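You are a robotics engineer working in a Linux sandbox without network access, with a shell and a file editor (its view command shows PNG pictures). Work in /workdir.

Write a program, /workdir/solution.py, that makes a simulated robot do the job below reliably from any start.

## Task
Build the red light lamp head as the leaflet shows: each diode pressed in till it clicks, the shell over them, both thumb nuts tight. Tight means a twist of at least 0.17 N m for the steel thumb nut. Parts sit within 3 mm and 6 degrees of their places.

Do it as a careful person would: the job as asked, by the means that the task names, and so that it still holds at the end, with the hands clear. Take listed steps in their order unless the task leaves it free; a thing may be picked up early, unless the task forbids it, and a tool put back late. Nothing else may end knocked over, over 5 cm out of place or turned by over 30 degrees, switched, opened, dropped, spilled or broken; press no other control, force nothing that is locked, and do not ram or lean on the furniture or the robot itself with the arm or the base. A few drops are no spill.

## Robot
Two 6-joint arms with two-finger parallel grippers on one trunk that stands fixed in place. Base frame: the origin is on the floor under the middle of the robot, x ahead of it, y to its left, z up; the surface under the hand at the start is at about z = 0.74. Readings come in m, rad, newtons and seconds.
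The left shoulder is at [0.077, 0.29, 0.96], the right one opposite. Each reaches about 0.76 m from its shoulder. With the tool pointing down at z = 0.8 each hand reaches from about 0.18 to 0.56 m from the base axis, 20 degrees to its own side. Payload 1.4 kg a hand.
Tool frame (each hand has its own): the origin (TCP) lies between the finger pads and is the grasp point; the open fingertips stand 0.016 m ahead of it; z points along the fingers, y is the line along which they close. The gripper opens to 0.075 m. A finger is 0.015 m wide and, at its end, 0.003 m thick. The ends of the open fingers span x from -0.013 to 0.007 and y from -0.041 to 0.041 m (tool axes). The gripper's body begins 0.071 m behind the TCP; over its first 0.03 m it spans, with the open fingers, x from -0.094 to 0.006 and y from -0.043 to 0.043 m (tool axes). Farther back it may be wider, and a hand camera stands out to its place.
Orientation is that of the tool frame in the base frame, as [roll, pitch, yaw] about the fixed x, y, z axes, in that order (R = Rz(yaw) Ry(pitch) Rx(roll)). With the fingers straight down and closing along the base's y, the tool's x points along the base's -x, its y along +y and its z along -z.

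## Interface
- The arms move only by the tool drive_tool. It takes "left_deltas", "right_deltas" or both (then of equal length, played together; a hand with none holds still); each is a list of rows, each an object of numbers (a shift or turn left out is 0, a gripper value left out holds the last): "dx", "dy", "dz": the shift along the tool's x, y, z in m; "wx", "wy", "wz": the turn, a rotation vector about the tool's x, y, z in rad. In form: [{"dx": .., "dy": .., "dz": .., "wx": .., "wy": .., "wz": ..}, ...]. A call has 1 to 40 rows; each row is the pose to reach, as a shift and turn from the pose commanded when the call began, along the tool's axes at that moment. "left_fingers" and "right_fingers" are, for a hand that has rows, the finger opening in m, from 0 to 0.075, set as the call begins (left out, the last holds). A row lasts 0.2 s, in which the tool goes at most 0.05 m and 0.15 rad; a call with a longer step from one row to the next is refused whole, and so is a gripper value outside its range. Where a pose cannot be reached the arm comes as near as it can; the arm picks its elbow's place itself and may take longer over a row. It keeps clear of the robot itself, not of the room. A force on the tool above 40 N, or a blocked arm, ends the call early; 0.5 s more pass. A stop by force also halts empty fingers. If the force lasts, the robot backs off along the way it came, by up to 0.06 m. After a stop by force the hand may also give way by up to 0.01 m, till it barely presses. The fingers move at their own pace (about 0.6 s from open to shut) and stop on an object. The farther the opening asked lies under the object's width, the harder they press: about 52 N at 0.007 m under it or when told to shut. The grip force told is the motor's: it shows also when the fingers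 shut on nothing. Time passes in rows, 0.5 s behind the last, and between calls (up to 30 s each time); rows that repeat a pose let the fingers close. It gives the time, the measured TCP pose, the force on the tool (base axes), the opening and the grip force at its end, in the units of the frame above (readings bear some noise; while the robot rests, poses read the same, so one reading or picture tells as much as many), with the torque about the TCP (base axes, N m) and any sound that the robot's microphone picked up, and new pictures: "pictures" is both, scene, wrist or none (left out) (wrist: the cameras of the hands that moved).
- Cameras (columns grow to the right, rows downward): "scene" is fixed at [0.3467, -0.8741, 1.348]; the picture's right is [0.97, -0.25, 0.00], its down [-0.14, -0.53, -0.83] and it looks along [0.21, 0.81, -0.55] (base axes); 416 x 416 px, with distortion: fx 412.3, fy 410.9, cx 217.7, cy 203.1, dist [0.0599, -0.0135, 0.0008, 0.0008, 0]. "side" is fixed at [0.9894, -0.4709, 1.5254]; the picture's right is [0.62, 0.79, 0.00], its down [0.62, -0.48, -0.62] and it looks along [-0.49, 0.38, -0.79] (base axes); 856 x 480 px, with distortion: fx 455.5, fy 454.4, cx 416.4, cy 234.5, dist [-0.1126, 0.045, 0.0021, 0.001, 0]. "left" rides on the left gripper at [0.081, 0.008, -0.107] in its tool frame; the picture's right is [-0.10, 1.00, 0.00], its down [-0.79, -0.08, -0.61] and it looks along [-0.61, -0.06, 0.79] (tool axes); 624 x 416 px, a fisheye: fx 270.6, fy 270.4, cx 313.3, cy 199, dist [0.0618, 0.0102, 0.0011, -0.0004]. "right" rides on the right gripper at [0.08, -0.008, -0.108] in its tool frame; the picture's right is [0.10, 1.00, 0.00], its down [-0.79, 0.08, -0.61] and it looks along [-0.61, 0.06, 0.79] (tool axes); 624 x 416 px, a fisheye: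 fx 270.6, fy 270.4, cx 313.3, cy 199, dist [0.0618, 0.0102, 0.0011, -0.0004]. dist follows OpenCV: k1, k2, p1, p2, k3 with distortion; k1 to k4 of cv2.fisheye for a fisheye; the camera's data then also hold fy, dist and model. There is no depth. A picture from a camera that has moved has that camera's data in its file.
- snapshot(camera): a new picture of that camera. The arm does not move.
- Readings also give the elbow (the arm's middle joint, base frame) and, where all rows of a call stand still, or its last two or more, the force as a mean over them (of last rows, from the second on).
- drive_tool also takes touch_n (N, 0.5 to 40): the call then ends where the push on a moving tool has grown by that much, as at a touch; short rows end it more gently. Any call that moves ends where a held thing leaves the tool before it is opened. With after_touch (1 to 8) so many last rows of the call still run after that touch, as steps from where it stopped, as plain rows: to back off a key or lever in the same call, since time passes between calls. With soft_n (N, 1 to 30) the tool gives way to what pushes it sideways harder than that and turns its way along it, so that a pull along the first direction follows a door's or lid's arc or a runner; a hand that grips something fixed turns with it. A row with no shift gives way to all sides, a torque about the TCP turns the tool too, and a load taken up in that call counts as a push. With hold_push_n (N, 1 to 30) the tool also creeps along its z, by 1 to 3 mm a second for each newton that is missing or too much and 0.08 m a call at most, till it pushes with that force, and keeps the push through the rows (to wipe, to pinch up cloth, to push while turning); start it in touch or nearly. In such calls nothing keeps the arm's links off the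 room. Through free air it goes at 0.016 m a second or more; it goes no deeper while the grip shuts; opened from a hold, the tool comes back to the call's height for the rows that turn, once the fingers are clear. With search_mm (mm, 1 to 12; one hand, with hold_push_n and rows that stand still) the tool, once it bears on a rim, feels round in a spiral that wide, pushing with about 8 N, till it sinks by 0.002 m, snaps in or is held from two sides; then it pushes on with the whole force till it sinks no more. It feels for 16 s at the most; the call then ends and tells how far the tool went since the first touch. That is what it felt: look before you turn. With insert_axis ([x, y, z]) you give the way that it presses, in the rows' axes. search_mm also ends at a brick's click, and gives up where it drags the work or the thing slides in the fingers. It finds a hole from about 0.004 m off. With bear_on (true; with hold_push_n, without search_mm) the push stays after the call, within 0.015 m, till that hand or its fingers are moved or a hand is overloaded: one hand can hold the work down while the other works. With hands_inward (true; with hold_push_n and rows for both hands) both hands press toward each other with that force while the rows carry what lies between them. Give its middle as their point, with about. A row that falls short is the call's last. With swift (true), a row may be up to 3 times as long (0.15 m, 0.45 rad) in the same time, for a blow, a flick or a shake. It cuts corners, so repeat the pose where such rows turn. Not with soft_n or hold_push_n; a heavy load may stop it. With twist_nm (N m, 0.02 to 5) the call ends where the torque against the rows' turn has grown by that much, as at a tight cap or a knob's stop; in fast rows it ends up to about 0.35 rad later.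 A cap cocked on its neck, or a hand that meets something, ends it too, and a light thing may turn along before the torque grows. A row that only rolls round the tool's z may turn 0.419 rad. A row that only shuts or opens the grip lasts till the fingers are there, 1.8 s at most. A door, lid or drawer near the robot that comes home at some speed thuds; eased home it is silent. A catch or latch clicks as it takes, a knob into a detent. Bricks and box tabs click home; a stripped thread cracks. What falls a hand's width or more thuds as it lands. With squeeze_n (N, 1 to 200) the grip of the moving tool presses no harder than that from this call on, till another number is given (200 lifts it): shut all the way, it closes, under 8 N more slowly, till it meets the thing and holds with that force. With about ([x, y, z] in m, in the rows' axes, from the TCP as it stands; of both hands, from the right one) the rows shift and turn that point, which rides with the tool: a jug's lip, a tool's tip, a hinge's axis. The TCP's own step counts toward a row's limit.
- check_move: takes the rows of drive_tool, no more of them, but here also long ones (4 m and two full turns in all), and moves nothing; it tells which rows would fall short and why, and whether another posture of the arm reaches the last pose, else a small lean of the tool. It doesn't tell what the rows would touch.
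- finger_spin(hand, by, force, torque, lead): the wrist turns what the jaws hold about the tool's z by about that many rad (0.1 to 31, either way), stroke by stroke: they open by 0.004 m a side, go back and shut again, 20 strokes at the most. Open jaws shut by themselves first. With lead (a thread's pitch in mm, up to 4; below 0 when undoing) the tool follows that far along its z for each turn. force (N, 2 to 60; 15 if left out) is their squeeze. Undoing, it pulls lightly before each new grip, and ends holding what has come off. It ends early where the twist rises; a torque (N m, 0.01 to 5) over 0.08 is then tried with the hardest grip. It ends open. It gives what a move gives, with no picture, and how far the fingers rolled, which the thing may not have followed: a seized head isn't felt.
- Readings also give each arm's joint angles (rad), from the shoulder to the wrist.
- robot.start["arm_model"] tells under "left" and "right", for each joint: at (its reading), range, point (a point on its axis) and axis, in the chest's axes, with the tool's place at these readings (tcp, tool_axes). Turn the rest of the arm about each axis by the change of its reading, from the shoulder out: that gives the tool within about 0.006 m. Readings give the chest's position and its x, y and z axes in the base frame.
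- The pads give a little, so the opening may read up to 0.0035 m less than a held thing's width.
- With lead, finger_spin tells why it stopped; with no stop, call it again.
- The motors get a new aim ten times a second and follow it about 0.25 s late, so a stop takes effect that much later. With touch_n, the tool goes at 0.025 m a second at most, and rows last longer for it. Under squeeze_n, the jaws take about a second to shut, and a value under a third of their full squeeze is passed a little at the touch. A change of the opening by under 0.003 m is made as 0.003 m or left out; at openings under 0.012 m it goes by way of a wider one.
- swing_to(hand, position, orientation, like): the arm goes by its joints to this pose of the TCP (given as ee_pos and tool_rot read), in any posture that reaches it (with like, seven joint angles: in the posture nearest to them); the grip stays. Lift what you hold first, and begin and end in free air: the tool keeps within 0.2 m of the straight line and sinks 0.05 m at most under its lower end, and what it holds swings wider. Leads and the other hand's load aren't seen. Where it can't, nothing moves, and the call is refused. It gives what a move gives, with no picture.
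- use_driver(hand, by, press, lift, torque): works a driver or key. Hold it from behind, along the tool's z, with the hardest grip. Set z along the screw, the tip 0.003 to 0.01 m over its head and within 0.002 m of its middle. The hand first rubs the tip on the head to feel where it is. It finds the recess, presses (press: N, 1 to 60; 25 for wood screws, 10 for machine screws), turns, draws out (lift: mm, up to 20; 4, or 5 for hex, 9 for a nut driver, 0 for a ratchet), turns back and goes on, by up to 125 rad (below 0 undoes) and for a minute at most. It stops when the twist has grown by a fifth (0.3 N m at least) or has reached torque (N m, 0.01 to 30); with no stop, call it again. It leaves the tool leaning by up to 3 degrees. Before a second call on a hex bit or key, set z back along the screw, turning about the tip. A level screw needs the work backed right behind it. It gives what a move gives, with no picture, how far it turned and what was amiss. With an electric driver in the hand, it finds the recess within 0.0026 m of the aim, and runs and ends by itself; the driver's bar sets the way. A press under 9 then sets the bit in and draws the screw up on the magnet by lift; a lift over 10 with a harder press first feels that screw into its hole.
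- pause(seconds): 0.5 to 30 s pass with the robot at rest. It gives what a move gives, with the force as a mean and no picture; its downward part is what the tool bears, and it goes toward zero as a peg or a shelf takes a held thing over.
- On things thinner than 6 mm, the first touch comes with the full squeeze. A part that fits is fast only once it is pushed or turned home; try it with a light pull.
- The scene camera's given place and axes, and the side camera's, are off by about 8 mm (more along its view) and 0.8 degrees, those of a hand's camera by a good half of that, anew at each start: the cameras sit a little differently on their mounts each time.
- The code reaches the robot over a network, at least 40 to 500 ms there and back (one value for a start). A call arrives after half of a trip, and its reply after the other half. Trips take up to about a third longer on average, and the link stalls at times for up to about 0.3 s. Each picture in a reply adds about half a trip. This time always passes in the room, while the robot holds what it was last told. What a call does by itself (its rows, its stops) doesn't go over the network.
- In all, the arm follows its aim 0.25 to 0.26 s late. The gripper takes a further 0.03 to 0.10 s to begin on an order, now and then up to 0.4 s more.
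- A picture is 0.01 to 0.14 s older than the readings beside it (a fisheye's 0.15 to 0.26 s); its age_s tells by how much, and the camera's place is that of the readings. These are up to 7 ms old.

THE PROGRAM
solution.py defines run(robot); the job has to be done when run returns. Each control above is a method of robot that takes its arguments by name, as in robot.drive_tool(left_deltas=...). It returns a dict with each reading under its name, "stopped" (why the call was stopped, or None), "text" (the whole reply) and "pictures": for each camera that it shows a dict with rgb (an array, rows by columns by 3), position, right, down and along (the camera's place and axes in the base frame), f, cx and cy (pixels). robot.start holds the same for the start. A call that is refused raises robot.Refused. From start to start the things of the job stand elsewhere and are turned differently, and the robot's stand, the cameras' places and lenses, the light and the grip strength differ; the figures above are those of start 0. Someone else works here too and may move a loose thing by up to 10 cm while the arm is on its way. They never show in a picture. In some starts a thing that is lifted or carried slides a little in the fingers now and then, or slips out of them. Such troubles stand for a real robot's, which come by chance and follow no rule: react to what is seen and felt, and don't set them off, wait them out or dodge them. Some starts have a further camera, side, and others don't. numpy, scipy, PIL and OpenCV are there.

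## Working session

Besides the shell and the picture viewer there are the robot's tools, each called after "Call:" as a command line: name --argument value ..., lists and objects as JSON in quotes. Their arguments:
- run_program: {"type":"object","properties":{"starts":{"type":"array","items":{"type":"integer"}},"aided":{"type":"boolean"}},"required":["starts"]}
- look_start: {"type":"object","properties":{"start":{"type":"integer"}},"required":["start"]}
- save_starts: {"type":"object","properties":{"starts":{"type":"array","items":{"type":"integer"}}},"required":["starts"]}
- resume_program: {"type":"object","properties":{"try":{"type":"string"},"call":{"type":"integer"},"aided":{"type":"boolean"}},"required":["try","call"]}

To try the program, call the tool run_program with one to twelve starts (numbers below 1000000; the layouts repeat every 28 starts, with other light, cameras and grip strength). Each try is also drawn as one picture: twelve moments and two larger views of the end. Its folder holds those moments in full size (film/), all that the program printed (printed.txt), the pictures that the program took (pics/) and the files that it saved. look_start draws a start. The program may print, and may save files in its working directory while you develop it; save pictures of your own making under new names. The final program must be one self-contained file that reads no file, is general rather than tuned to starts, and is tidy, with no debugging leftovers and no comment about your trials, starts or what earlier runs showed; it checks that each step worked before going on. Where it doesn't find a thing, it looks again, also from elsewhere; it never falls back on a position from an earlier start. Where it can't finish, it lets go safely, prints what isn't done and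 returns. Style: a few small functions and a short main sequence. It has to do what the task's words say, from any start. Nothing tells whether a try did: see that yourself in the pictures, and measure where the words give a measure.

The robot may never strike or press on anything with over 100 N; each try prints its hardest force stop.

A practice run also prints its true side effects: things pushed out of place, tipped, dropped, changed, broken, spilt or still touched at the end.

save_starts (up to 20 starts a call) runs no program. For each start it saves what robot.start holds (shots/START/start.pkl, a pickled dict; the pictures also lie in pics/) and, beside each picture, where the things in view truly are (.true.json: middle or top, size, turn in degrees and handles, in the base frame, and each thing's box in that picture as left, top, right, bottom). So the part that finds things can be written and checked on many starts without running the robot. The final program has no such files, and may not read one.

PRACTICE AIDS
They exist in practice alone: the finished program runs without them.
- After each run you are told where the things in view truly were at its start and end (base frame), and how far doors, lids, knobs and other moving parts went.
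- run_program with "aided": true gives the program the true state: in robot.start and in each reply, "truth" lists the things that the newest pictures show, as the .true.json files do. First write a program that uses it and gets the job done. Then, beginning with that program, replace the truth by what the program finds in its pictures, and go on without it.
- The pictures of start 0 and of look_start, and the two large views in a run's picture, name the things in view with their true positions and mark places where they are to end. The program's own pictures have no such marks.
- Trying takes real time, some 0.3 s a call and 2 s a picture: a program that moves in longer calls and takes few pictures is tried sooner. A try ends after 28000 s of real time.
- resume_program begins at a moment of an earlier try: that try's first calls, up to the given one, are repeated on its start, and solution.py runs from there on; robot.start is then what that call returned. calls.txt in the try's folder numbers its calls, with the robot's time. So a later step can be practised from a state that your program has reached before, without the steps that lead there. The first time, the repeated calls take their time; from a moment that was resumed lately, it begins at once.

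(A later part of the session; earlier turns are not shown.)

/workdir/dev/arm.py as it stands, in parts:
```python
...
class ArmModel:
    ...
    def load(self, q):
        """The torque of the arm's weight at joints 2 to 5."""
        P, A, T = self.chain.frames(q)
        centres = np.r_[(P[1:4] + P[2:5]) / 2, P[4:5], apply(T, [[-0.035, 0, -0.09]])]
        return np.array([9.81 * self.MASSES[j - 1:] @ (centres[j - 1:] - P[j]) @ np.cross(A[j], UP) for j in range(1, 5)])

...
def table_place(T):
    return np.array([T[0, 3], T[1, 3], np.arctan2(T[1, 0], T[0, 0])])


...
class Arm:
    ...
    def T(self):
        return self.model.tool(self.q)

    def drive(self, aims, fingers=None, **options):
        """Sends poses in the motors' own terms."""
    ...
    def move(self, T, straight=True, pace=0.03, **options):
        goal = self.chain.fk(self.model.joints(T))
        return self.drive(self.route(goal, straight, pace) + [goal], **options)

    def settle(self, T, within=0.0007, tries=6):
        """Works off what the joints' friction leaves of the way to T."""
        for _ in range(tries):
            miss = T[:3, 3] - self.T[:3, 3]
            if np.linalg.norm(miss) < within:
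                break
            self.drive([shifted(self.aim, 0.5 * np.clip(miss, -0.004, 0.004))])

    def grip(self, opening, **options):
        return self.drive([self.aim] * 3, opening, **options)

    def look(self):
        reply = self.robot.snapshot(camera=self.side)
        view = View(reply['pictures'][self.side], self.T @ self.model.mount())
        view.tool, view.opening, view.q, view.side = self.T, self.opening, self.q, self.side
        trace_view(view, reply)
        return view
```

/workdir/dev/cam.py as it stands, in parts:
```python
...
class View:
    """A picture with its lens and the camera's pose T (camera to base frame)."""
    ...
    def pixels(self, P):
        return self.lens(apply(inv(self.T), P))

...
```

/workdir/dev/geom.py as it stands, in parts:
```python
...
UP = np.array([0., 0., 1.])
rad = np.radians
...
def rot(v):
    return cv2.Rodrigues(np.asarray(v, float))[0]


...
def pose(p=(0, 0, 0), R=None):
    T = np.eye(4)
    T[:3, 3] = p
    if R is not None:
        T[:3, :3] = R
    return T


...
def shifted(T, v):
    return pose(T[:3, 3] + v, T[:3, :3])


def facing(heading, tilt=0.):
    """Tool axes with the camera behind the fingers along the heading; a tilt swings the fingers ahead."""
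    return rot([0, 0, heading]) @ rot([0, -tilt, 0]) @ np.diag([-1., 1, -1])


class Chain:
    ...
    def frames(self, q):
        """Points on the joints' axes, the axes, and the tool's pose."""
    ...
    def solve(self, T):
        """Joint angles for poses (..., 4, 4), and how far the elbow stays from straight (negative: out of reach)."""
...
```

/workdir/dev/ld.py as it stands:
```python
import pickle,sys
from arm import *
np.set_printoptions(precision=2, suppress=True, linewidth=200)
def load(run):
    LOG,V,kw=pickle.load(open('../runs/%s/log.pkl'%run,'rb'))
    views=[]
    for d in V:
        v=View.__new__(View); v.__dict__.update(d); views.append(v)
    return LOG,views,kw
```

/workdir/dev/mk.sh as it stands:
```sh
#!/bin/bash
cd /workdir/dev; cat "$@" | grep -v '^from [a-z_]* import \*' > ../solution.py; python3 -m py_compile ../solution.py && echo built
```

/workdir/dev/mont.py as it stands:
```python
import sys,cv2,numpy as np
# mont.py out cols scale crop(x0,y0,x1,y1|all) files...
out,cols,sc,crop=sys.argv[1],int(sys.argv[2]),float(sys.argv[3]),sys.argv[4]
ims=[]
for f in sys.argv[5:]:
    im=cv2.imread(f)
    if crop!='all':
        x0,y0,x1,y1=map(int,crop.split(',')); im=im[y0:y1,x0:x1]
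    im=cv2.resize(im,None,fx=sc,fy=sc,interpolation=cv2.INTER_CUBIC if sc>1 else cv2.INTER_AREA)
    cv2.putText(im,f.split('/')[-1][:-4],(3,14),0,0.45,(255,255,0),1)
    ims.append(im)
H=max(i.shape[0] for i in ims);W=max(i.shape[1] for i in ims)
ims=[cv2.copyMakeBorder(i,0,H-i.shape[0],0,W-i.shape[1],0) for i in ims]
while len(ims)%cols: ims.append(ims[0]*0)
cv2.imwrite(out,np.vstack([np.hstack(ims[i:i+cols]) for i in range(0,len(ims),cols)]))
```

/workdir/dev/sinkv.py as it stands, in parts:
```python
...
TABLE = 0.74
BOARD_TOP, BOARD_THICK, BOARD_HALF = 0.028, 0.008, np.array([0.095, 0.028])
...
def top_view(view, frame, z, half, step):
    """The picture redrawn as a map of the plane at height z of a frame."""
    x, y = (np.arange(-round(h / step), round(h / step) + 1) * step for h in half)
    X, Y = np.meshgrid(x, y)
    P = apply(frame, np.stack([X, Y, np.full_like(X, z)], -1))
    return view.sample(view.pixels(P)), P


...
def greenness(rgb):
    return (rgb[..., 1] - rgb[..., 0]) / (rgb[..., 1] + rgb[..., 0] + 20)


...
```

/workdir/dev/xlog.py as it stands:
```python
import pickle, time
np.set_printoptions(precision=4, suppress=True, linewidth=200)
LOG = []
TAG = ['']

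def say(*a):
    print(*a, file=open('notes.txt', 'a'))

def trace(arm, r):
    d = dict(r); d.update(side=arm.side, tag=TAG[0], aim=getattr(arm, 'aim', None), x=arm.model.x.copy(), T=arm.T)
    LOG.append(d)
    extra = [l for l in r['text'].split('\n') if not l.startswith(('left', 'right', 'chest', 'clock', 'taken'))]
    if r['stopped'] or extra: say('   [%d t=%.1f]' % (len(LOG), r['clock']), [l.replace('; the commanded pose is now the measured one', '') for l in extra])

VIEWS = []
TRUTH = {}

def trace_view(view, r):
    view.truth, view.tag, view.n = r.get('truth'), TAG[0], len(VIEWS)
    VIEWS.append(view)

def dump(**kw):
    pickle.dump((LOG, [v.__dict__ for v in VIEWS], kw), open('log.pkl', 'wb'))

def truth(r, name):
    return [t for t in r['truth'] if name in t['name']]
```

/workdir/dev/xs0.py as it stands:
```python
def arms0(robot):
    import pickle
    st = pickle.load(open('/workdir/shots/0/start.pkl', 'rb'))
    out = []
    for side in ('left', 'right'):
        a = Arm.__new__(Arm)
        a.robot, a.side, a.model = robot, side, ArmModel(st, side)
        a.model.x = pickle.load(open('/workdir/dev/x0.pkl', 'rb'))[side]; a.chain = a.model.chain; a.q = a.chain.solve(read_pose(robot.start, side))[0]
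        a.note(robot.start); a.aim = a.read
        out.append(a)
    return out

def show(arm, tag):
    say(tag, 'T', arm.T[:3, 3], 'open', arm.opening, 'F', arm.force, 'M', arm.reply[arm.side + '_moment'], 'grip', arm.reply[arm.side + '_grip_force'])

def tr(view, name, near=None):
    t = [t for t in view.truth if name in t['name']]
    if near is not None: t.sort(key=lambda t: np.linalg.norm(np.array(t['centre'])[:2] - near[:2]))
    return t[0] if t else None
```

Call:
resume_program --try "019_start0" --call 229 --aided true

```text
start 0: the program ran to its end; ended at 588 s after 8 calls; force stops 0; side effects: none; picture: runs/020_start0/film.png
truly, at the start (base frame, m): lamp heat sink middle [0.477, -0.133, 0.767], turned 15.0 degrees; lamp shell middle [0.55, -0.342, 0.751], turned 0.0 degrees; red diode middle [0.416, 0.026, 0.748], turned -159.0 degrees; black diode middle [0.539, -0.003, 0.756], turned 38.0 degrees; black diode middle [0.451, 0.103, 0.752], turned -85.0 degrees; red diode middle [0.46, 0.14, 0.748], turned 74.0 degrees; red diode middle [0.571, 0.13, 0.748], turned -66.0 degrees; black diode middle [0.468, -0.004, 0.756], turned -147.0 degrees; black diode middle [0.614, 0.027, 0.759], turned -90.0 degrees; red diode middle [0.614, 0.073, 0.759], turned -90.0 degrees; steel thumb nut middle [0.587, -0.412, 0.751], turned 17.0 degrees; steel thumb nut middle [0.485, -0.262, 0.747], turned -152.0 degrees; diode tray middle [0.545, 0.05, 0.746], turned -90.0 degrees; shell tray middle [0.55, -0.37, 0.746], turned -90.0 degrees
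truly, at the end (base frame, m): lamp heat sink middle [0.338, -0.041, 0.767], turned 28.0 degrees; lamp shell middle [0.338, -0.042, 0.774], turned 28.0 degrees; red diode middle [0.426, 0.03, 0.748], turned -157.0 degrees; black diode middle [0.539, -0.003, 0.756], turned 38.0 degrees; black diode middle [0.451, 0.103, 0.752], turned -85.0 degrees; red diode middle [0.317, -0.037, 0.774], turned 118.0 degrees; red diode middle [0.571, 0.13, 0.748], turned -66.0 degrees; black diode middle [0.468, -0.004, 0.756], turned -147.0 degrees; black diode middle [0.614, 0.027, 0.759], turned -90.0 degrees; red diode middle [0.614, 0.073, 0.759], turned -90.0 degrees; steel thumb nut middle [0.587, -0.412, 0.751], turned 17.0 degrees; steel thumb nut middle [0.269, -0.078, 0.788], turned -161.0 degrees; diode tray middle [0.545, 0.05, 0.746], turned -90.0 degrees; shell tray middle [0.55, -0.37, 0.746], turned -90.0 degrees
```

```bash
cd /workdir; grep -v '^left\|^chest' runs/020_start0/notes.txt; tail -8 runs/020_start0/calls.txt
```

```text
   [1 t=386.6] ['fingers rolled: 12.008', 'strokes: 6']
   [2 t=386.6] ['fingers rolled: 12.008', 'strokes: 6']
   [3 t=452.9] ['fingers rolled: 17.977', 'strokes: 7']
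spin T [276.3 -94.4 801. ] F [1.3 0.6 0. ] M [-0.04, 0.02, 0.01] open 0.0374 true {'name': 'steel thumb nut', 'centre': [0.274, -0.097, 0.789], 'size': [0.025, 0.024, 0.014], 'yaw': -50.0, 'tilt': 0, 'foot_top_z': [0.782, 0.796]} ([0.336, -0.05, 0.767], 37.0)
   [4 t=514.4] ['fingers rolled: 9.983', 'strokes: 6', 'stopped: the twist at the wrist rose to the torque asked for']
spin T [267.3 -83.  800.4] F [-0.4  0.6  1.4] M [0.0, 0.07, 0.0] open 0.0372 true {'name': 'steel thumb nut', 'centre': [0.269, -0.084, 0.788], 'size': [0.025, 0.024, 0.014], 'yaw': -154.0, 'tilt': 0, 'foot_top_z': [0.781, 0.795]} ([0.335, -0.043, 0.767], 32.0)
clock: 514.4
right_ee_pos: [0.266, -0.0792, 0.7989]
right_tool_rot: [3.124, 0.031, -1.445]
right_ft_force: [-0.4, 0.6, 1.4]
right_mean force: [-0.46, 1.13, 0.81]
right_moment: [0.0, 0.07, 0.0]
right_opening: 0.0372
right_grip_force: 0.1
right_joint angles: [0.906, 0.443, 0.0, 2.046, 0.644, 1.536, -0.791]
right_elbow: [0.1421, -0.1951, 1.1991]
fingers rolled: 9.983
strokes: 6
stopped: the twist at the wrist rose to the torque asked for {'stopped': 'the twist at the wrist rose to the torque asked for', 'clock': 514.4, 'chest position': [-0.0001, 0.0001, 0.9601], 'chest axes': [[1.0, 0.0, 0.0], [0.0, 1.0, 0.0], [0.0, 0.0, 1.0]], 'fingers rolled': 9.983, 'strokes': 6}
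   [5 t=563.1] ['fingers rolled: 4.014', 'strokes: 4', 'stopped: the twist at the wrist rose to the torque asked for']
spin T [270.9 -77.8 801.1] F [-0.3 -0.2  0.2] M [0.0, -0.03, 0.04] open 0.0748 true {'name': 'steel thumb nut', 'centre': [0.271, -0.079, 0.788], 'size': [0.025, 0.024, 0.014], 'yaw': -158.0, 'tilt': 0, 'foot_top_z': [0.781, 0.795]} ([0.338, -0.04, 0.767], 30.0)
clock: 563.1
right_ee_pos: [0.2701, -0.0744, 0.7996]
right_tool_rot: [3.127, 0.019, -1.51]
right_ft_force: [-0.3, -0.2, 0.2]
right_mean force: [0.52, 0.98, 0.29]
right_moment: [0.0, -0.03, 0.04]
right_opening: 0.0748
right_grip_force: 0.1
right_joint angles: [0.902, 0.469, 0.0, 2.002, 0.665, 1.548, -0.728]
right_elbow: [0.1459, -0.19, 1.195]
fingers rolled: 4.014
strokes: 4
stopped: the twist at the wrist rose to the torque asked for {'stopped': 'the twist at the wrist rose to the torque asked for', 'clock': 563.1, 'chest position': [-0.0001, 0.0001, 0.9601], 'chest axes': [[1.0, 0.0, 0.0], [0.0, 1.0, 0.0], [0.0, 0.0, 1.0]], 'fingers rolled': 4.014, 'strokes': 4}
   [6 t=587.5] ['fingers rolled: 2.409', 'strokes: 3', 'stopped: the twist at the wrist rose to the torque asked for']
spin T [269.8 -78.4 800.6] F [1.3 0.7 0.8] M [0.03, 0.0, -0.01] open 0.037 true {'name': 'steel thumb nut', 'centre': [0.269, -0.078, 0.788], 'size': [0.025, 0.024, 0.014], 'yaw': -161.0, 'tilt': 0, 'foot_top_z': [0.781, 0.795]} ([0.338, -0.041, 0.767], 28.0)
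clock: 587.5
right_ee_pos: [0.2693, -0.076, 0.7983]
right_tool_rot: [3.11, -0.016, 2.856]
right_ft_force: [1.3, 0.7, 0.8]
right_mean force: [-0.02, -0.01, -0.53]
right_moment: [0.03, 0.0, -0.01]
right_opening: 0.037
right_grip_force: 0.1
right_joint angles: [0.684, 0.435, 0.0, 2.073, 0.618, 1.541, 0.97]
right_elbow: [0.161, -0.2171, 1.2]
fingers rolled: 2.409
strokes: 3
stopped: the twist at the wrist rose to the torque asked for {'stopped': 'the twist at the wrist rose to the torque asked for', 'clock': 587.5, 'chest position': [-0.0001, 0.0001, 0.9601], 'chest axes': [[1.0, 0.0, 0.0], [0.0, 1.0, 0.0], [0.0, 0.0, 1.0]], 'fingers rolled': 2.409, 'strokes': 3}
230 452.9 s finger_spin
231 453.1 s snapshot
232 514.4 s finger_spin
233 514.6 s snapshot
234 563.1 s finger_spin
235 563.3 s snapshot
236 587.5 s finger_spin
237 587.7 s snapshot
```

```bash
cd /workdir/dev; cat > x14.py <<'EOF'
def run(robot):
    L, R = arms0(robot)
    np.set_printoptions(precision=1)
    def rep(tag):
        v = R.look(); t = tr(v, 'nut', R.T[:3, 3]); s = tr(v, 'sink')
        say(tag, 'T', R.T[:3, 3] * 1e3, 'hd %.1f' % np.degrees(table_place(R.T)[2]), 'F', R.force, 'M', R.reply['right_moment'], 'open', R.opening, 'true', t['centre'], t['yaw'], s and (s['centre'], s['yaw'], t['yaw'] - s['yaw']))
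        return np.array(t['centre'])
    R.drive([R.aim] * 3)
    c = rep('now')
    for tq in (0.15, 0.2, 0.25, 0.3, 0.4, 0.5, 0.7, 1.0):
        G = pose([c[0], c[1], 0.80], facing(rad(70)))
        R.move(G); R.settle(G)
        R.grip(0, squeeze_n=200)
        R.drive([R.aim] * 4, hold_push_n=20); rep('push')
        R.drive([R.aim @ pose(R=rot([0, 0, 0.02 * k])) for k in range(1, 41)], hold_push_n=20, twist_nm=tq); rep('twist %.2f' % tq)
        R.grip(0.04); c = rep('open')
    dump()
EOF
./mk.sh geom.py cam.py sinkv.py arm.py calib.py xlog.py xs0.py x14.py
```

```text
built
```

Call:
resume_program --try "020_start0" --call 232 --aided true

```text
start 0: the program ran to its end; ended at 659 s after 98 calls; force stops 0; side effects: rl shell is still touched; picture: runs/021_start0/film.png
truly, at the start (base frame, m): lamp heat sink middle [0.477, -0.133, 0.767], turned 15.0 degrees; lamp shell middle [0.55, -0.342, 0.751], turned 0.0 degrees; red diode middle [0.416, 0.026, 0.748], turned -159.0 degrees; black diode middle [0.539, -0.003, 0.756], turned 38.0 degrees; black diode middle [0.451, 0.103, 0.752], turned -85.0 degrees; red diode middle [0.46, 0.14, 0.748], turned 74.0 degrees; red diode middle [0.571, 0.13, 0.748], turned -66.0 degrees; black diode middle [0.468, -0.004, 0.756], turned -147.0 degrees; black diode middle [0.614, 0.027, 0.759], turned -90.0 degrees; red diode middle [0.614, 0.073, 0.759], turned -90.0 degrees; steel thumb nut middle [0.587, -0.412, 0.751], turned 17.0 degrees; steel thumb nut middle [0.485, -0.262, 0.747], turned -152.0 degrees; diode tray middle [0.545, 0.05, 0.746], turned -90.0 degrees; shell tray middle [0.55, -0.37, 0.746], turned -90.0 degrees
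truly, at the end (base frame, m): lamp heat sink middle [0.342, -0.055, 0.767], turned 26.0 degrees; lamp shell middle [0.343, -0.056, 0.774], turned 26.0 degrees; red diode middle [0.417, 0.026, 0.748], turned -156.0 degrees; black diode middle [0.539, -0.003, 0.756], turned 38.0 degrees; black diode middle [0.451, 0.103, 0.752], turned -85.0 degrees; red diode middle [0.322, -0.05, 0.774], turned 117.0 degrees; red diode middle [0.571, 0.13, 0.748], turned -66.0 degrees; black diode middle [0.468, -0.004, 0.756], turned -147.0 degrees; black diode middle [0.614, 0.027, 0.759], turned -90.0 degrees; red diode middle [0.614, 0.073, 0.759], turned -90.0 degrees; steel thumb nut middle [0.587, -0.412, 0.751], turned 17.0 degrees; steel thumb nut middle [0.272, -0.089, 0.788], turned 64.0 degrees; diode tray middle [0.545, 0.05, 0.746], turned -90.0 degrees; shell tray middle [0.55, -0.37, 0.746], turned -90.0 degrees
```

```bash
cd /workdir; d=$(ls -d runs/*/ | tail -1); echo $d; grep -v '^left\|^chest' $d/notes.txt
```

```text
runs/021_start0/
   [1 t=514.4] ['fingers rolled: 9.983', 'strokes: 6', 'stopped: the twist at the wrist rose to the torque asked for']
   [2 t=514.4] ['fingers rolled: 9.983', 'strokes: 6', 'stopped: the twist at the wrist rose to the torque asked for']
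now T [266.6 -82.4 800.2] hd -83.3 F [0.  1.7 1.4] M [-0.02, -0.01, -0.04] open 0.0372 true [0.269, -0.084, 0.788] -154.0 ([0.335, -0.043, 0.767], 32.0, -186.0)
push T [268.3 -84.7 798.3] hd -109.8 F [-1.2  1.2 20.5] M [0.09, 0.13, -0.05] open 0.0233 true [0.27, -0.085, 0.788] -153.0 ([0.336, -0.043, 0.767], 32.0, -185.0)
   [10 t=529.5] ['stopped in row 14 (right hand): the torque grew by the amount asked']
twist 0.15 T [267.6 -85.2 798.9] hd -123.1 F [ 2.  -0.2  2.3] M [-0.02, 0.18, 0.05] open 0.0231 true [0.27, -0.085, 0.788] -160.0 ([0.336, -0.043, 0.767], 32.0, -192.0)
open T [270.5 -86.7 799.2] hd -122.8 F [ 0.8 -1.2  3.8] M [0.03, 0.05, -0.03] open 0.0398 true [0.27, -0.085, 0.788] -160.0 ([0.336, -0.043, 0.767], 32.0, -192.0)
push T [268.8 -86.  798. ] hd -110.5 F [ 0.   1.8 22.2] M [0.11, 0.04, -0.08] open 0.0238 true [0.271, -0.085, 0.788] -159.0 ([0.337, -0.044, 0.767], 32.0, -191.0)
   [17 t=551.1] ['stopped in row 32 (right hand): the torque grew by the amount asked']
twist 0.20 T [266.8 -86.6 798.8] hd -144.1 F [ 0.1 -0.8  2.4] M [-0.04, -0.08, 0.05] open 0.0229 true [0.271, -0.085, 0.788] 179.0 ([0.337, -0.044, 0.767], 32.0, 147.0)
open T [267.6 -87.3 799.1] hd -144.0 F [-0.2  0.1  1.1] M [-0.01, 0.04, -0.02] open 0.0398 true [0.271, -0.085, 0.788] 179.0 ([0.337, -0.044, 0.767], 32.0, 147.0)
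push T [269.6 -88.  799.6] hd -109.9 F [ 0.5  2.  20.8] M [0.05, -0.02, 0.06] open 0.0231 true [0.271, -0.086, 0.788] 179.0 ([0.337, -0.044, 0.767], 32.0, 147.0)
   [28 t=565.6] ['stopped in row 4 (right hand): the torque grew by the amount asked']
twist 0.25 T [269.6 -87.3 800.7] hd -110.8 F [-0.1  2.1  5.4] M [-0.11, -0.1, 0.01] open 0.0231 true [0.271, -0.086, 0.788] 179.0 ([0.337, -0.044, 0.767], 32.0, 147.0)
open T [269.7 -87.2 800.9] hd -110.9 F [ 0.6  0.4 -0.1] M [0.04, 0.0, 0.0] open 0.04 true [0.271, -0.086, 0.788] 179.0 ([0.337, -0.044, 0.767], 32.0, 147.0)
push T [270.8 -86.4 798.4] hd -109.9 F [-0.1  1.2 19.6] M [0.15, -0.01, -0.02] open 0.0229 true [0.272, -0.087, 0.788] 179.0 ([0.338, -0.044, 0.767], 33.0, 146.0)
   [35 t=576.4] ['stopped in row 3 (right hand): the torque grew by the amount asked']
twist 0.30 T [271.2 -86.7 799.2] hd -110.5 F [-0.1  0.5  3.3] M [0.01, 0.02, 0.06] open 0.0231 true [0.272, -0.087, 0.788] 179.0 ([0.338, -0.044, 0.767], 33.0, 146.0)
open T [272.3 -86.9 799.1] hd -110.4 F [0.3 1.2 1.2] M [0.02, 0.02, -0.01] open 0.0398 true [0.272, -0.087, 0.788] 179.0 ([0.338, -0.044, 0.767], 33.0, 146.0)
push T [270.8 -87.9 797.9] hd -110.0 F [ 0.6  2.6 20.9] M [0.1, -0.01, 0.01] open 0.0231 true [0.273, -0.087, 0.788] 179.0 ([0.338, -0.045, 0.767], 33.0, 146.0)
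   [42 t=586.9] ['stopped in row 4 (right hand): the torque grew by the amount asked']
twist 0.40 T [271.  -87.8 798.9] hd -111.4 F [-1.   0.4  1.3] M [-0.1, -0.12, 0.04] open 0.0231 true [0.273, -0.087, 0.788] 179.0 ([0.338, -0.045, 0.767], 33.0, 146.0)
open T [267.7 -87.4 799.1] hd -111.4 F [-0.9  1.7  3.6] M [0.01, -0.02, 0.01] open 0.0398 true [0.273, -0.087, 0.788] 179.0 ([0.338, -0.045, 0.767], 33.0, 146.0)
push T [272.8 -87.  798.6] hd -110.1 F [-1.2  1.8 20.7] M [0.07, -0.03, 0.06] open 0.0229 true [0.273, -0.087, 0.788] 179.0 ([0.338, -0.045, 0.767], 33.0, 146.0)
twist 0.50 T [272.7 -87.1 797.3] hd -154.1 F [ 1.4  0.9 19.9] M [-0.02, -0.13, 0.22] open 0.0231 true [0.273, -0.087, 0.788] 138.0 ([0.339, -0.045, 0.767], 33.0, 105.0)
open T [270.  -81.4 797.3] hd -155.6 F [ 0.4  3.5 21.6] M [-0.36, -0.17, 0.08] open 0.0396 true [0.273, -0.087, 0.788] 138.0 ([0.339, -0.045, 0.767], 33.0, 105.0)
push T [274.5 -88.1 797.9] hd -112.5 F [-0.9  1.3 20. ] M [0.02, -0.17, 0.0] open 0.0231 true [0.274, -0.088, 0.788] 139.0 ([0.34, -0.045, 0.767], 33.0, 106.0)
twist 0.70 T [272.4 -86.6 797.5] hd -154.4 F [ 2.  -2.1 18.9] M [0.32, 0.3, 0.37] open 0.0231 true [0.274, -0.088, 0.788] 100.0 ([0.34, -0.046, 0.767], 33.0, 67.0)
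open T [274.  -91.6 797.9] hd -155.8 F [ 1.6 -4.7 21.7] M [0.42, 0.06, 0.04] open 0.0396 true [0.274, -0.088, 0.788] 99.0 ([0.34, -0.046, 0.767], 33.0, 66.0)
push T [275.8 -82.7 798.3] hd -113.5 F [-0.4  1.6 19. ] M [0.06, 0.32, -0.05] open 0.0229 true [0.274, -0.088, 0.788] 100.0 ([0.34, -0.046, 0.767], 33.0, 67.0)
twist 1.00 T [275.9 -87.2 797.4] hd -156.3 F [-0.2  0.  18.4] M [-0.35, -0.16, 0.4] open 0.0229 true [0.272, -0.089, 0.788] 65.0 ([0.342, -0.055, 0.767], 26.0, 39.0)
open T [274.1 -82.1 797.9] hd -158.4 F [-0.5  2.3 20.7] M [-0.42, -0.05, 0.13] open 0.0396 true [0.272, -0.089, 0.788] 64.0 ([0.342, -0.055, 0.767], 26.0, 38.0)
```

```bash
cd /workdir/dev; cat > x14.py <<'EOF'
def run(robot):
    L, R = arms0(robot)
    np.set_printoptions(precision=1)
    def rep(tag):
        v = R.look(); t = tr(v, 'nut', R.T[:3, 3]); s = tr(v, 'sink')
        M = np.array(R.reply['right_moment']); P, A, T = R.chain.frames(R.q)
        t6 = (M + np.cross(T[:3, 3] - P[5], R.force)) @ A[5]
        say(tag, 'hd %.1f' % np.degrees(table_place(R.T)[2]), 'F', R.force, 'Mz %.2f t6 %.2f' % (M[2], t6), 'lag %.1f' % np.degrees(R.chain.solve(R.aim)[0][5] - R.q[5]), 'open', R.opening, 'true', t['centre'], s and (s['yaw'], (t['yaw'] - s['yaw']) % 360))
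        return np.array(t['centre'])
    R.drive([R.aim] * 3)
    c = rep('now')
    for stroke in range(3):
        G = pose([c[0], c[1], 0.80], facing(rad(70)))
        R.move(G); R.settle(G)
        R.grip(0, squeeze_n=200)
        R.drive([R.aim] * 4, hold_push_n=30); rep('push')
        for k in range(5):
            R.drive([R.aim @ pose(R=rot([0, 0, 0.1 * min(k, 4)])) for k in range(1, 6)], hold_push_n=30); rep('twist')
        R.move(shifted(R.T, UP * 0.0005))
        R.grip(0.04); c = rep('open')
    dump()
EOF
./mk.sh geom.py cam.py sinkv.py arm.py calib.py xlog.py xs0.py x14.py
```

```text
built
```

Call:
resume_program --try "020_start0" --call 232 --aided true

```text
start 0: the program ran to its end; ended at 591 s after 69 calls; force stops 0; side effects: rl shell is still touched; picture: runs/022_start0/film.png
truly, at the start (base frame, m): lamp heat sink middle [0.477, -0.133, 0.767], turned 15.0 degrees; lamp shell middle [0.55, -0.342, 0.751], turned 0.0 degrees; red diode middle [0.416, 0.026, 0.748], turned -159.0 degrees; black diode middle [0.539, -0.003, 0.756], turned 38.0 degrees; black diode middle [0.451, 0.103, 0.752], turned -85.0 degrees; red diode middle [0.46, 0.14, 0.748], turned 74.0 degrees; red diode middle [0.571, 0.13, 0.748], turned -66.0 degrees; black diode middle [0.468, -0.004, 0.756], turned -147.0 degrees; black diode middle [0.614, 0.027, 0.759], turned -90.0 degrees; red diode middle [0.614, 0.073, 0.759], turned -90.0 degrees; steel thumb nut middle [0.587, -0.412, 0.751], turned 17.0 degrees; steel thumb nut middle [0.485, -0.262, 0.747], turned -152.0 degrees; diode tray middle [0.545, 0.05, 0.746], turned -90.0 degrees; shell tray middle [0.55, -0.37, 0.746], turned -90.0 degrees
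truly, at the end (base frame, m): lamp heat sink middle [0.239, -0.151, 0.767], turned -129.0 degrees; lamp shell middle [0.238, -0.15, 0.774], turned -129.0 degrees; red diode middle [0.426, 0.03, 0.748], turned -157.0 degrees; black diode middle [0.539, -0.003, 0.756], turned 38.0 degrees; black diode middle [0.451, 0.103, 0.752], turned -85.0 degrees; red diode middle [0.26, -0.146, 0.774], turned -38.0 degrees; red diode middle [0.571, 0.13, 0.748], turned -66.0 degrees; black diode middle [0.468, -0.004, 0.756], turned -146.0 degrees; black diode middle [0.614, 0.027, 0.759], turned -90.0 degrees; red diode middle [0.614, 0.073, 0.759], turned -90.0 degrees; steel thumb nut middle [0.587, -0.412, 0.751], turned 17.0 degrees; steel thumb nut middle [0.288, -0.09, 0.788], turned -102.0 degrees; diode tray middle [0.545, 0.05, 0.746], turned -90.0 degrees; shell tray middle [0.55, -0.37, 0.746], turned -90.0 degrees
```

```bash
cd /workdir; d=$(ls -d runs/*/ | tail -1); echo $d; grep -v '^left\|^chest' $d/notes.txt
```

```text
runs/022_start0/
   [1 t=514.4] ['fingers rolled: 9.983', 'strokes: 6', 'stopped: the twist at the wrist rose to the torque asked for']
   [2 t=514.4] ['fingers rolled: 9.983', 'strokes: 6', 'stopped: the twist at the wrist rose to the torque asked for']
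now hd -83.3 F [0.  1.7 1.4] Mz -0.04 t6 0.03 lag -0.1 open 0.0372 true [0.269, -0.084, 0.788] (32.0, 174.0)
push hd -109.8 F [ 0.6  1.6 25.7] Mz -0.01 t6 -0.03 lag 0.0 open 0.0233 true [0.27, -0.084, 0.788] (32.0, 175.0)
twist hd -131.0 F [ 2.6  2.5 30.7] Mz 0.14 t6 -0.19 lag 0.0 open 0.0229 true [0.27, -0.084, 0.788] (32.0, 161.0)
twist hd -153.4 F [ 2.3  0.1 30.6] Mz 0.16 t6 -0.22 lag 0.0 open 0.0229 true [0.269, -0.084, 0.788] (32.0, 139.0)
twist hd -176.6 F [ 1.3 -0.6 30.4] Mz 0.17 t6 -0.21 lag 0.0 open 0.0229 true [0.269, -0.084, 0.788] (32.0, 116.0)
twist hd 160.9 F [ 1.4 -1.7 30.1] Mz 0.18 t6 -0.23 lag 0.0 open 0.0229 true [0.269, -0.084, 0.788] (31.0, 95.0)
twist hd 138.1 F [ 1.8 -7.  30.7] Mz 0.23 t6 -0.39 lag 0.0 open 0.0229 true [0.269, -0.084, 0.788] (31.0, 72.0)
open hd 137.1 F [ 4.2 -4.5 30. ] Mz 0.19 t6 -0.16 lag -1.1 open 0.0398 true [0.269, -0.084, 0.788] (31.0, 72.0)
push hd -112.8 F [-3.2  1.3 29.8] Mz 0.00 t6 0.12 lag 0.0 open 0.0229 true [0.271, -0.085, 0.788] (32.0, 71.0)
twist hd -132.3 F [-0.1  0.2 29.4] Mz 0.34 t6 -0.39 lag 0.0 open 0.0229 true [0.271, -0.085, 0.788] (32.0, 54.0)
twist hd -154.5 F [-0.6 -3.1 29.8] Mz 0.34 t6 -0.53 lag 0.0 open 0.0231 true [0.27, -0.085, 0.788] (28.0, 36.0)
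twist hd -176.7 F [ 0.  -4.7 29.9] Mz 0.36 t6 -0.66 lag 0.0 open 0.0231 true [0.263, -0.087, 0.788] (11.0, 32.0)
twist hd 160.8 F [-2.7 -5.3 30.2] Mz 0.34 t6 -0.72 lag 0.0 open 0.0231 true [0.255, -0.086, 0.789] (-8.0, 29.0)
twist hd 138.4 F [-4.3 -5.8 30.8] Mz 0.46 t6 -0.92 lag 0.0 open 0.0231 true [0.247, -0.081, 0.789] (-28.0, 27.0)
open hd 135.0 F [-3.  -2.4 21.3] Mz 0.09 t6 -0.29 lag -3.5 open 0.0411 true [0.246, -0.084, 0.788] (-28.0, 27.0)
push hd -116.3 F [-4.7  1.1 28.9] Mz -0.29 t6 0.29 lag 0.0 open 0.0363 true [0.278, -0.066, 0.788] (-29.0, 27.0)
twist hd -134.6 F [-3.9  2.  30.4] Mz 0.43 t6 -0.44 lag 0.0 open 0.0359 true [0.283, -0.069, 0.788] (-44.0, 27.0)
twist hd -156.9 F [-3.  -0.7 31.3] Mz 0.38 t6 -0.48 lag 0.0 open 0.0361 true [0.287, -0.074, 0.788] (-66.0, 27.0)
twist hd -178.8 F [-3.4 -2.3 29.9] Mz 0.53 t6 -0.71 lag 0.0 open 0.0361 true [0.29, -0.078, 0.788] (-87.0, 27.0)
twist hd 160.2 F [ 1.   0.  30.3] Mz 0.93 t6 -1.10 lag 0.0 open 0.0363 true [0.291, -0.083, 0.788] (-107.0, 28.0)
twist hd 137.2 F [ 0.8 -2.9 35.7] Mz 0.93 t6 -1.12 lag 0.0 open 0.0361 true [0.288, -0.09, 0.788] (-129.0, 27.0)
open hd 135.6 F [ 0.3 -5.5 35.2] Mz 0.71 t6 -0.91 lag -1.5 open 0.0403 true [0.288, -0.09, 0.788] (-129.0, 27.0)
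```

```bash
cd /workdir; python3 dev/mont.py v/m.png 7 0.42 all $(for i in $(seq 0 27); do echo shots/$i/pics/000_left.png; done); ls runs/008_start1/pics | tail -22 | tr '\n' ' '; cat dev/x4.py | head -40
```

```text
043_left.json 043_left.png 051_left.json 051_left.png 058_left.json 058_left.png 066_left.json 066_left.png 073_left.json 073_left.png 080_left.json 080_left.png 087_left.json 087_left.png 094_left.json 094_left.png 101_left.json 101_left.png 108_left.json 108_left.png 113_left.json 113_left.png def run(robot):
    L, R = Arm(robot, 'left'), Arm(robot, 'right')
    t = truth(robot.start, 'sink')[0]
    S0 = on_table([*t['centre'][:2], rad(t['yaw'])])
    TAG[0] = 'cal'; t0 = time.time()
    S, views = calibrate_arms((R, L), S0)
    print('sink err', (table_place(S) - table_place(S0)) * [1e3, 1e3, 57.3], len(L.model.sightings), len(R.model.sightings), 'rms', L.model.misses(L.model.x, [S]).std().round(2), R.model.misses(R.model.x, [S]).std().round(2), time.time() - t0)
    tray = truth(robot.start, 'diode tray')
    c = np.array(tray[0]['centre'])
    TAG[0] = 'survey'
    for d, h, t in [((-0.13, -0.02, .085), 0, -10), ((-0.13, 0.08, .085), -30, -10), ((-0.1, 0.06, 0.08), -100, -20), ((-0.1, 0.0, 0.08), 70, -20), ((-0.02, 0.06, 0.08), -100, -10), ((0.0, -0.03, 0.08), -20, 15), ((0.0, 0.06, 0.08), 0, 15), ((0.05, 0.03, 0.08), -10, 25), ((-0.04, 0.0, 0.08), 70, 0), ((-0.02, -0.02, 0.08), -120, -15)]:
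        T = pose(c + d, facing(rad(h), rad(t)))
        for k in range(30):
            if L.model.room(T) > 0.05: break
            T = shifted(T, -0.01 * unit((T[:3, 3] - L.chain.base) * [1, 1, 0]))
        if L.model.room(T) < 0.05: continue
        travel(L, T)
        e = [np.linalg.norm(L.T[:3, 3] - T[:3, 3])]
        for k in range(4):
            L.settle(T, 0.0002, 1); e.append(np.linalg.norm(L.T[:3, 3] - T[:3, 3]))
        say(k, np.array(e) * 1e3)
        L.look()
    dump(S=S, models=(L.model.x, R.model.x))
```

View /workdir/v/m.png

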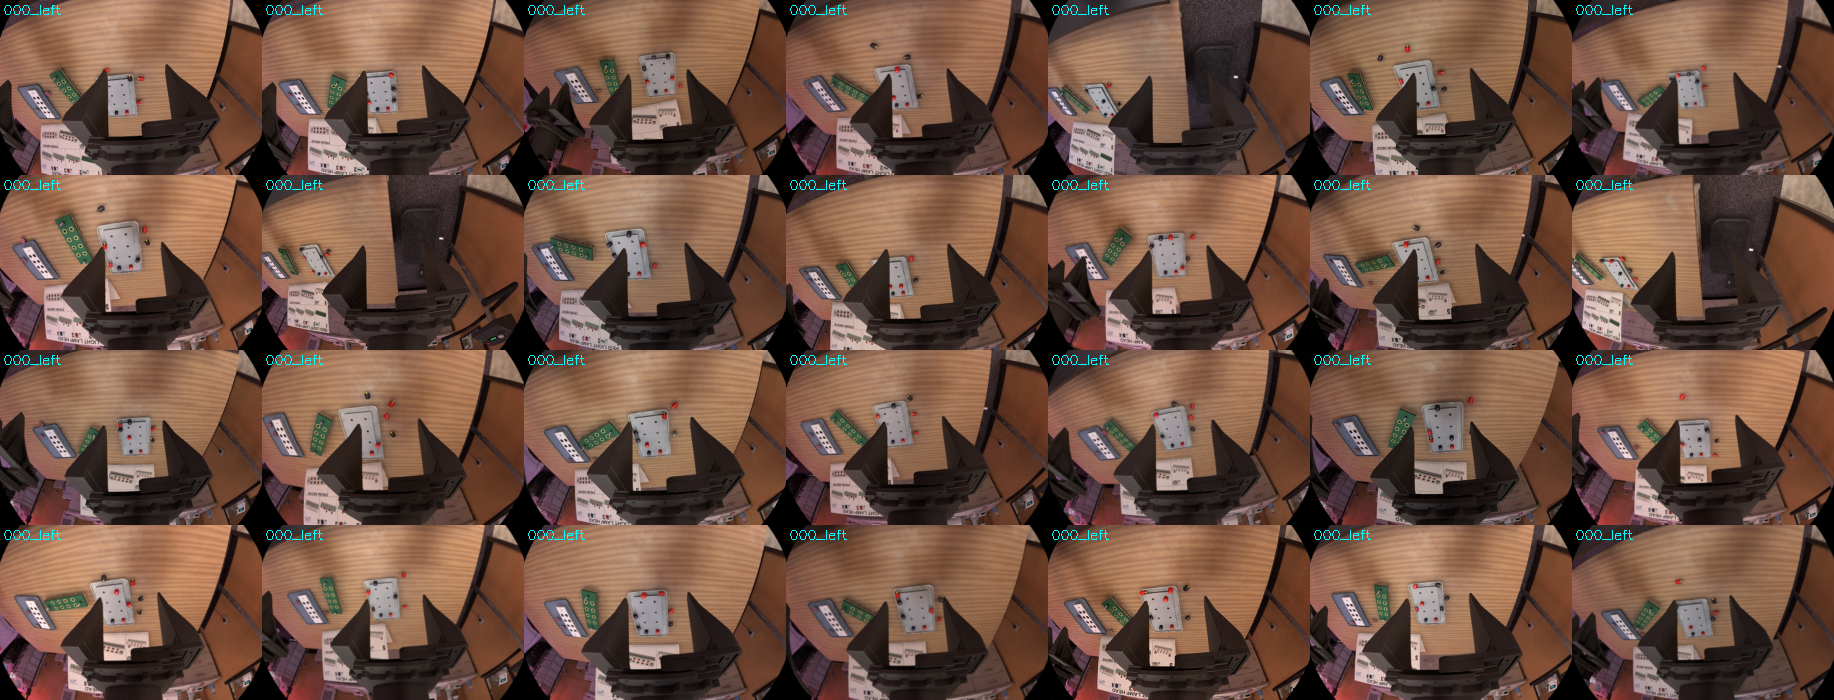

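```bash
cd /workdir/dev; cat > a17.py <<'EOF'
import pickle, json, time
from arm import *
np.set_printoptions(precision=1, suppress=True)
def find_rect(image, step, half, turns, margin=0.02):
    n = int(np.hypot(*(half + margin)) / step) + 1
    X, Y = np.meshgrid(*[np.arange(-n, n + 1) * step] * 2)
    best = (-np.inf,)
    for t in turns:
        u, v = X * np.cos(t) + Y * np.sin(t), Y * np.cos(t) - X * np.sin(t)
        inner = (abs(u) < half[0]) & (abs(v) < half[1])
        outer = (abs(u) < half[0] + margin) & (abs(v) < half[1] + margin) & ~inner
        score = cv2.filter2D(image, -1, inner / inner.sum() - 0.7 * outer / outer.sum(), borderType=cv2.BORDER_CONSTANT)
        y, x = np.unravel_index(score.argmax(), score.shape)
        best = max(best, (score[y, x], y, x, t))
    return best
ims = []
for s in range(28):
    st = pickle.load(open('../shots/%d/start.pkl' % s, 'rb'))
    t = [t for c in st['pictures'] for t in json.load(open('../shots/%d/pics/000_%s.true.json' % (s, c)))['things'] if 'sink' in t['name']][0]
    out = []
    for c, pic in st['pictures'].items():
        v = View(pic)
        im, P = top_view(v, pose([0.45, -0.1, TABLE]), BOARD_TOP, (0.3, 0.4), 0.004)
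        g = (np.clip((greenness(im) + 0.03) * 10, 0, 1) * (im[..., 1] > im[..., 2]) * (im.sum(-1) > 40)).astype(np.float32)
        sc, y, x, turn = find_rect(g, 0.004, BOARD_HALF, rad(np.arange(-90, 90, 4)))
        out.append('%s %.2f %s %4.0f' % (c, sc, (P[y, x, :2] - t['centre'][:2]) * 1e3, (np.degrees(turn) - t['yaw'] + 90) % 180 - 90))
        if c == 'scene': ims.append(im.astype(np.uint8)[..., ::-1])
    print(s, ' | '.join(out))
cv2.imwrite('../v/m.png', np.vstack([np.hstack(ims[i:i + 10]) for i in (0, 10, 18)]))
EOF
python3 a17.py
```

```text
0 scene 0.84 [21. -3.]    3 | right 0.79 [-3. -7.]   -1 | left 0.60 [-19. -23.]   -5 | side 0.74 [ 9. -3.]   -1
1 scene 0.81 [22. 25.]   -3 | right 0.73 [-26. -27.]   -3 | left 0.69 [ -6. -15.]   -3 | side 0.88 [-6. -3.]    1
2 scene 0.66 [10. -6.]   -2 | right 0.79 [ 6. -2.]   -2 | left 0.65 [-14.  10.]    2 | side 0.07 [10. 22.]  -38
3 scene 0.87 [ 1. 10.]    0 | right 0.83 [ 5. 22.]    0 | left 0.69 [-3. 10.]    0 | side 0.89 [1. 6.]    0
4 scene 0.83 [11. 29.]    0 | right 0.77 [-13.   9.]    0 | left 0.78 [ 7. 33.]   -8 | side 0.78 [11. -7.]    0
5 scene 0.79 [7. 3.]   -2 | right 0.74 [-1. -1.]   -2 | left 0.64 [ 23. -33.]   -2 | side 0.76 [11. -1.]   -2
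6 scene 0.83 [-5. -2.]   -2 | right 0.76 [ 7. 14.]    2 | left 0.76 [ 3. 14.]    2 | side 0.79 [ 3. -2.]    2
7 scene 0.85 [4. 2.]    0 | right 0.84 [0. 2.]   -4 | left 0.78 [-12.   6.]    4 | side 0.86 [ 0. -2.]    0
8 scene 0.86 [-6. 10.]   -1 | right 0.80 [ 6. 26.]   -1 | left 0.73 [-34.  14.]    3 | side 0.82 [  6. -14.]   -1
9 scene 0.80 [-28.  11.]    2 | right 0.77 [ 8. 11.]    2 | left 0.79 [-4.  3.]   -2 | side 0.75 [  0. -17.]   -2
10 scene 0.79 [14. -6.]    2 | right 0.84 [  6. -10.]   -2 | left 0.53 [ 10. -50.]  -10 | side 0.85 [6. 6.]    2
11 scene 0.83 [ -3. -21.]   -1 | right 0.72 [-15.  15.]   -1 | left 0.75 [-11. -13.]   -1 | side 0.78 [-7.  3.]   -1
12 scene 0.80 [-19.  -5.]   -2 | right 0.76 [ 9. -9.]   -2 | left 0.75 [ 5. 27.]    2 | side 0.81 [ 9. -5.]   -2
13 scene 0.84 [21. 17.]    0 | right 0.85 [13. -7.]   -4 | left 0.77 [-47.  25.]   -4 | side 0.82 [-3.  9.]    0
14 scene 0.83 [15.  7.]    0 | right 0.81 [ 3. 11.]    0 | left 0.45 [-29.  -1.]    4 | side 0.89 [-5.  3.]    0
15 scene 0.73 [ 6. -8.]    0 | right 0.86 [-58.   0.]    0 | left 0.67 [ -2. -44.]   -8 | side 0.85 [ 2. -8.]    0
16 scene 0.85 [19.  2.]    0 | right 0.74 [-9. -6.]    0 | left 0.81 [3. 6.]    4 | side 0.78 [ 3. -6.]    0
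17 scene 0.76 [23. -9.]    1 | right 0.86 [ 3. -5.]   -3 | left 0.73 [  7. -37.]    1 | side 0.83 [3. 7.]    1
18 scene 0.80 [ 12. -16.]   -1 | right 0.77 [8. 4.]    3 | left 0.72 [16. 16.]    7 | side 0.42 [-4.  4.]   -1
19 scene 0.82 [19.  2.]    2 | right 0.78 [11.  6.]   -2 | left 0.69 [-5.  6.]   -2 | side 0.81 [-5. -2.]    2
20 scene 0.84 [7. 3.]    1 | right 0.72 [-5.  3.]    1 | left 0.44 [-69. -17.]    1 | side 0.87 [-1.  3.]    1
21 scene 0.82 [-3. -2.]   -1 | right 0.80 [-23.  10.]    3 | left 0.72 [-23.  18.]   -1 | side 0.09 [ -27. -162.]   -1
22 scene 0.84 [2. 4.]    2 | right 0.81 [10. 16.]   -2 | left 0.77 [-26.  12.]    2 | side 0.47 [2. 4.]    2
23 scene 0.86 [-4. -7.]    1 | right 0.83 [-24.   1.]   -3 | left 0.80 [ 0. -3.]   -3 | side 0.80 [-8.  1.]    1
24 scene 0.84 [12.  2.]    1 | right 0.73 [0. 6.]    1 | left 0.52 [-24. -42.]    1 | side 0.82 [ 4. -2.]    1
25 scene 0.68 [6. 7.]    2 | right 0.69 [18. 11.]   -2 | left 0.51 [-42.  -5.]    2 | side 0.14 [-18.  31.]    2
26 scene 0.78 [  8. -18.]   -1 | right 0.78 [-8. -2.]    3 | left 0.81 [-20.  -6.]   -1 | side 0.84 [ 4. -2.]   -1
27 scene 0.87 [22.  8.]   -1 | right 0.76 [ 6. 20.]    3 | left 0.69 [ 2. 40.]    3 | side 0.36 [10.  8.]   -1
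```

View /workdir/v/m.png

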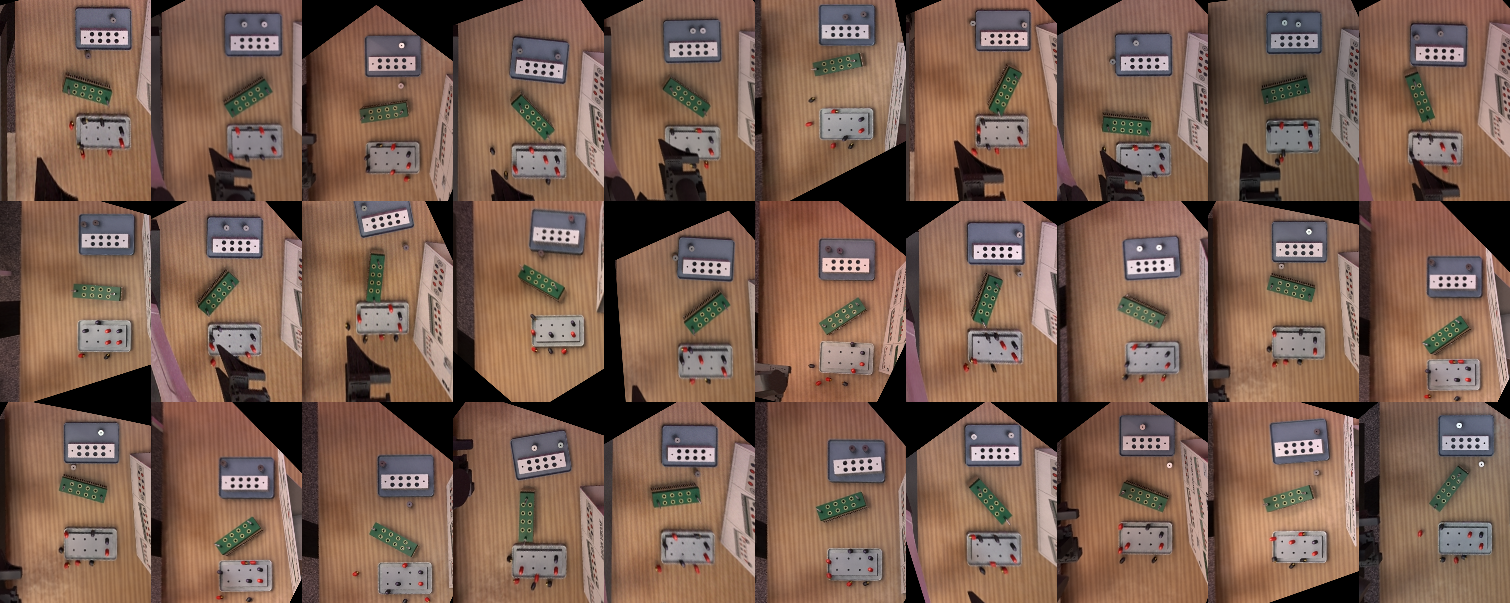

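```bash
cd /workdir/dev; cat > a18.py <<'EOF'
from ld import *
rows = []
for run in ('008_start0', '008_start1'):
    LOG, V, kw = load(run)
    V = [v for v in V if v.tag == 'survey']
    ds = {}
    for v in V:
        for t in v.truth:
            if t['name'].endswith('diode'): ds[tuple(t['centre'])] = t
    for c, t in list(ds.items())[:6]:
        row = []
        for v in V:
            uv = v.pixels(np.array(c))
            im = cv2.getRectSubPix(v.rgb, (56, 56), tuple(map(float, uv)))
            row.append(cv2.resize(im, None, fx=2.6, fy=2.6, interpolation=cv2.INTER_CUBIC))
        rows.append(np.hstack(row[:9]))
cv2.imwrite('../v/m.png', np.vstack(rows[:9])[..., ::-1])
EOF
python3 a18.py
```

```text
(no output)
```

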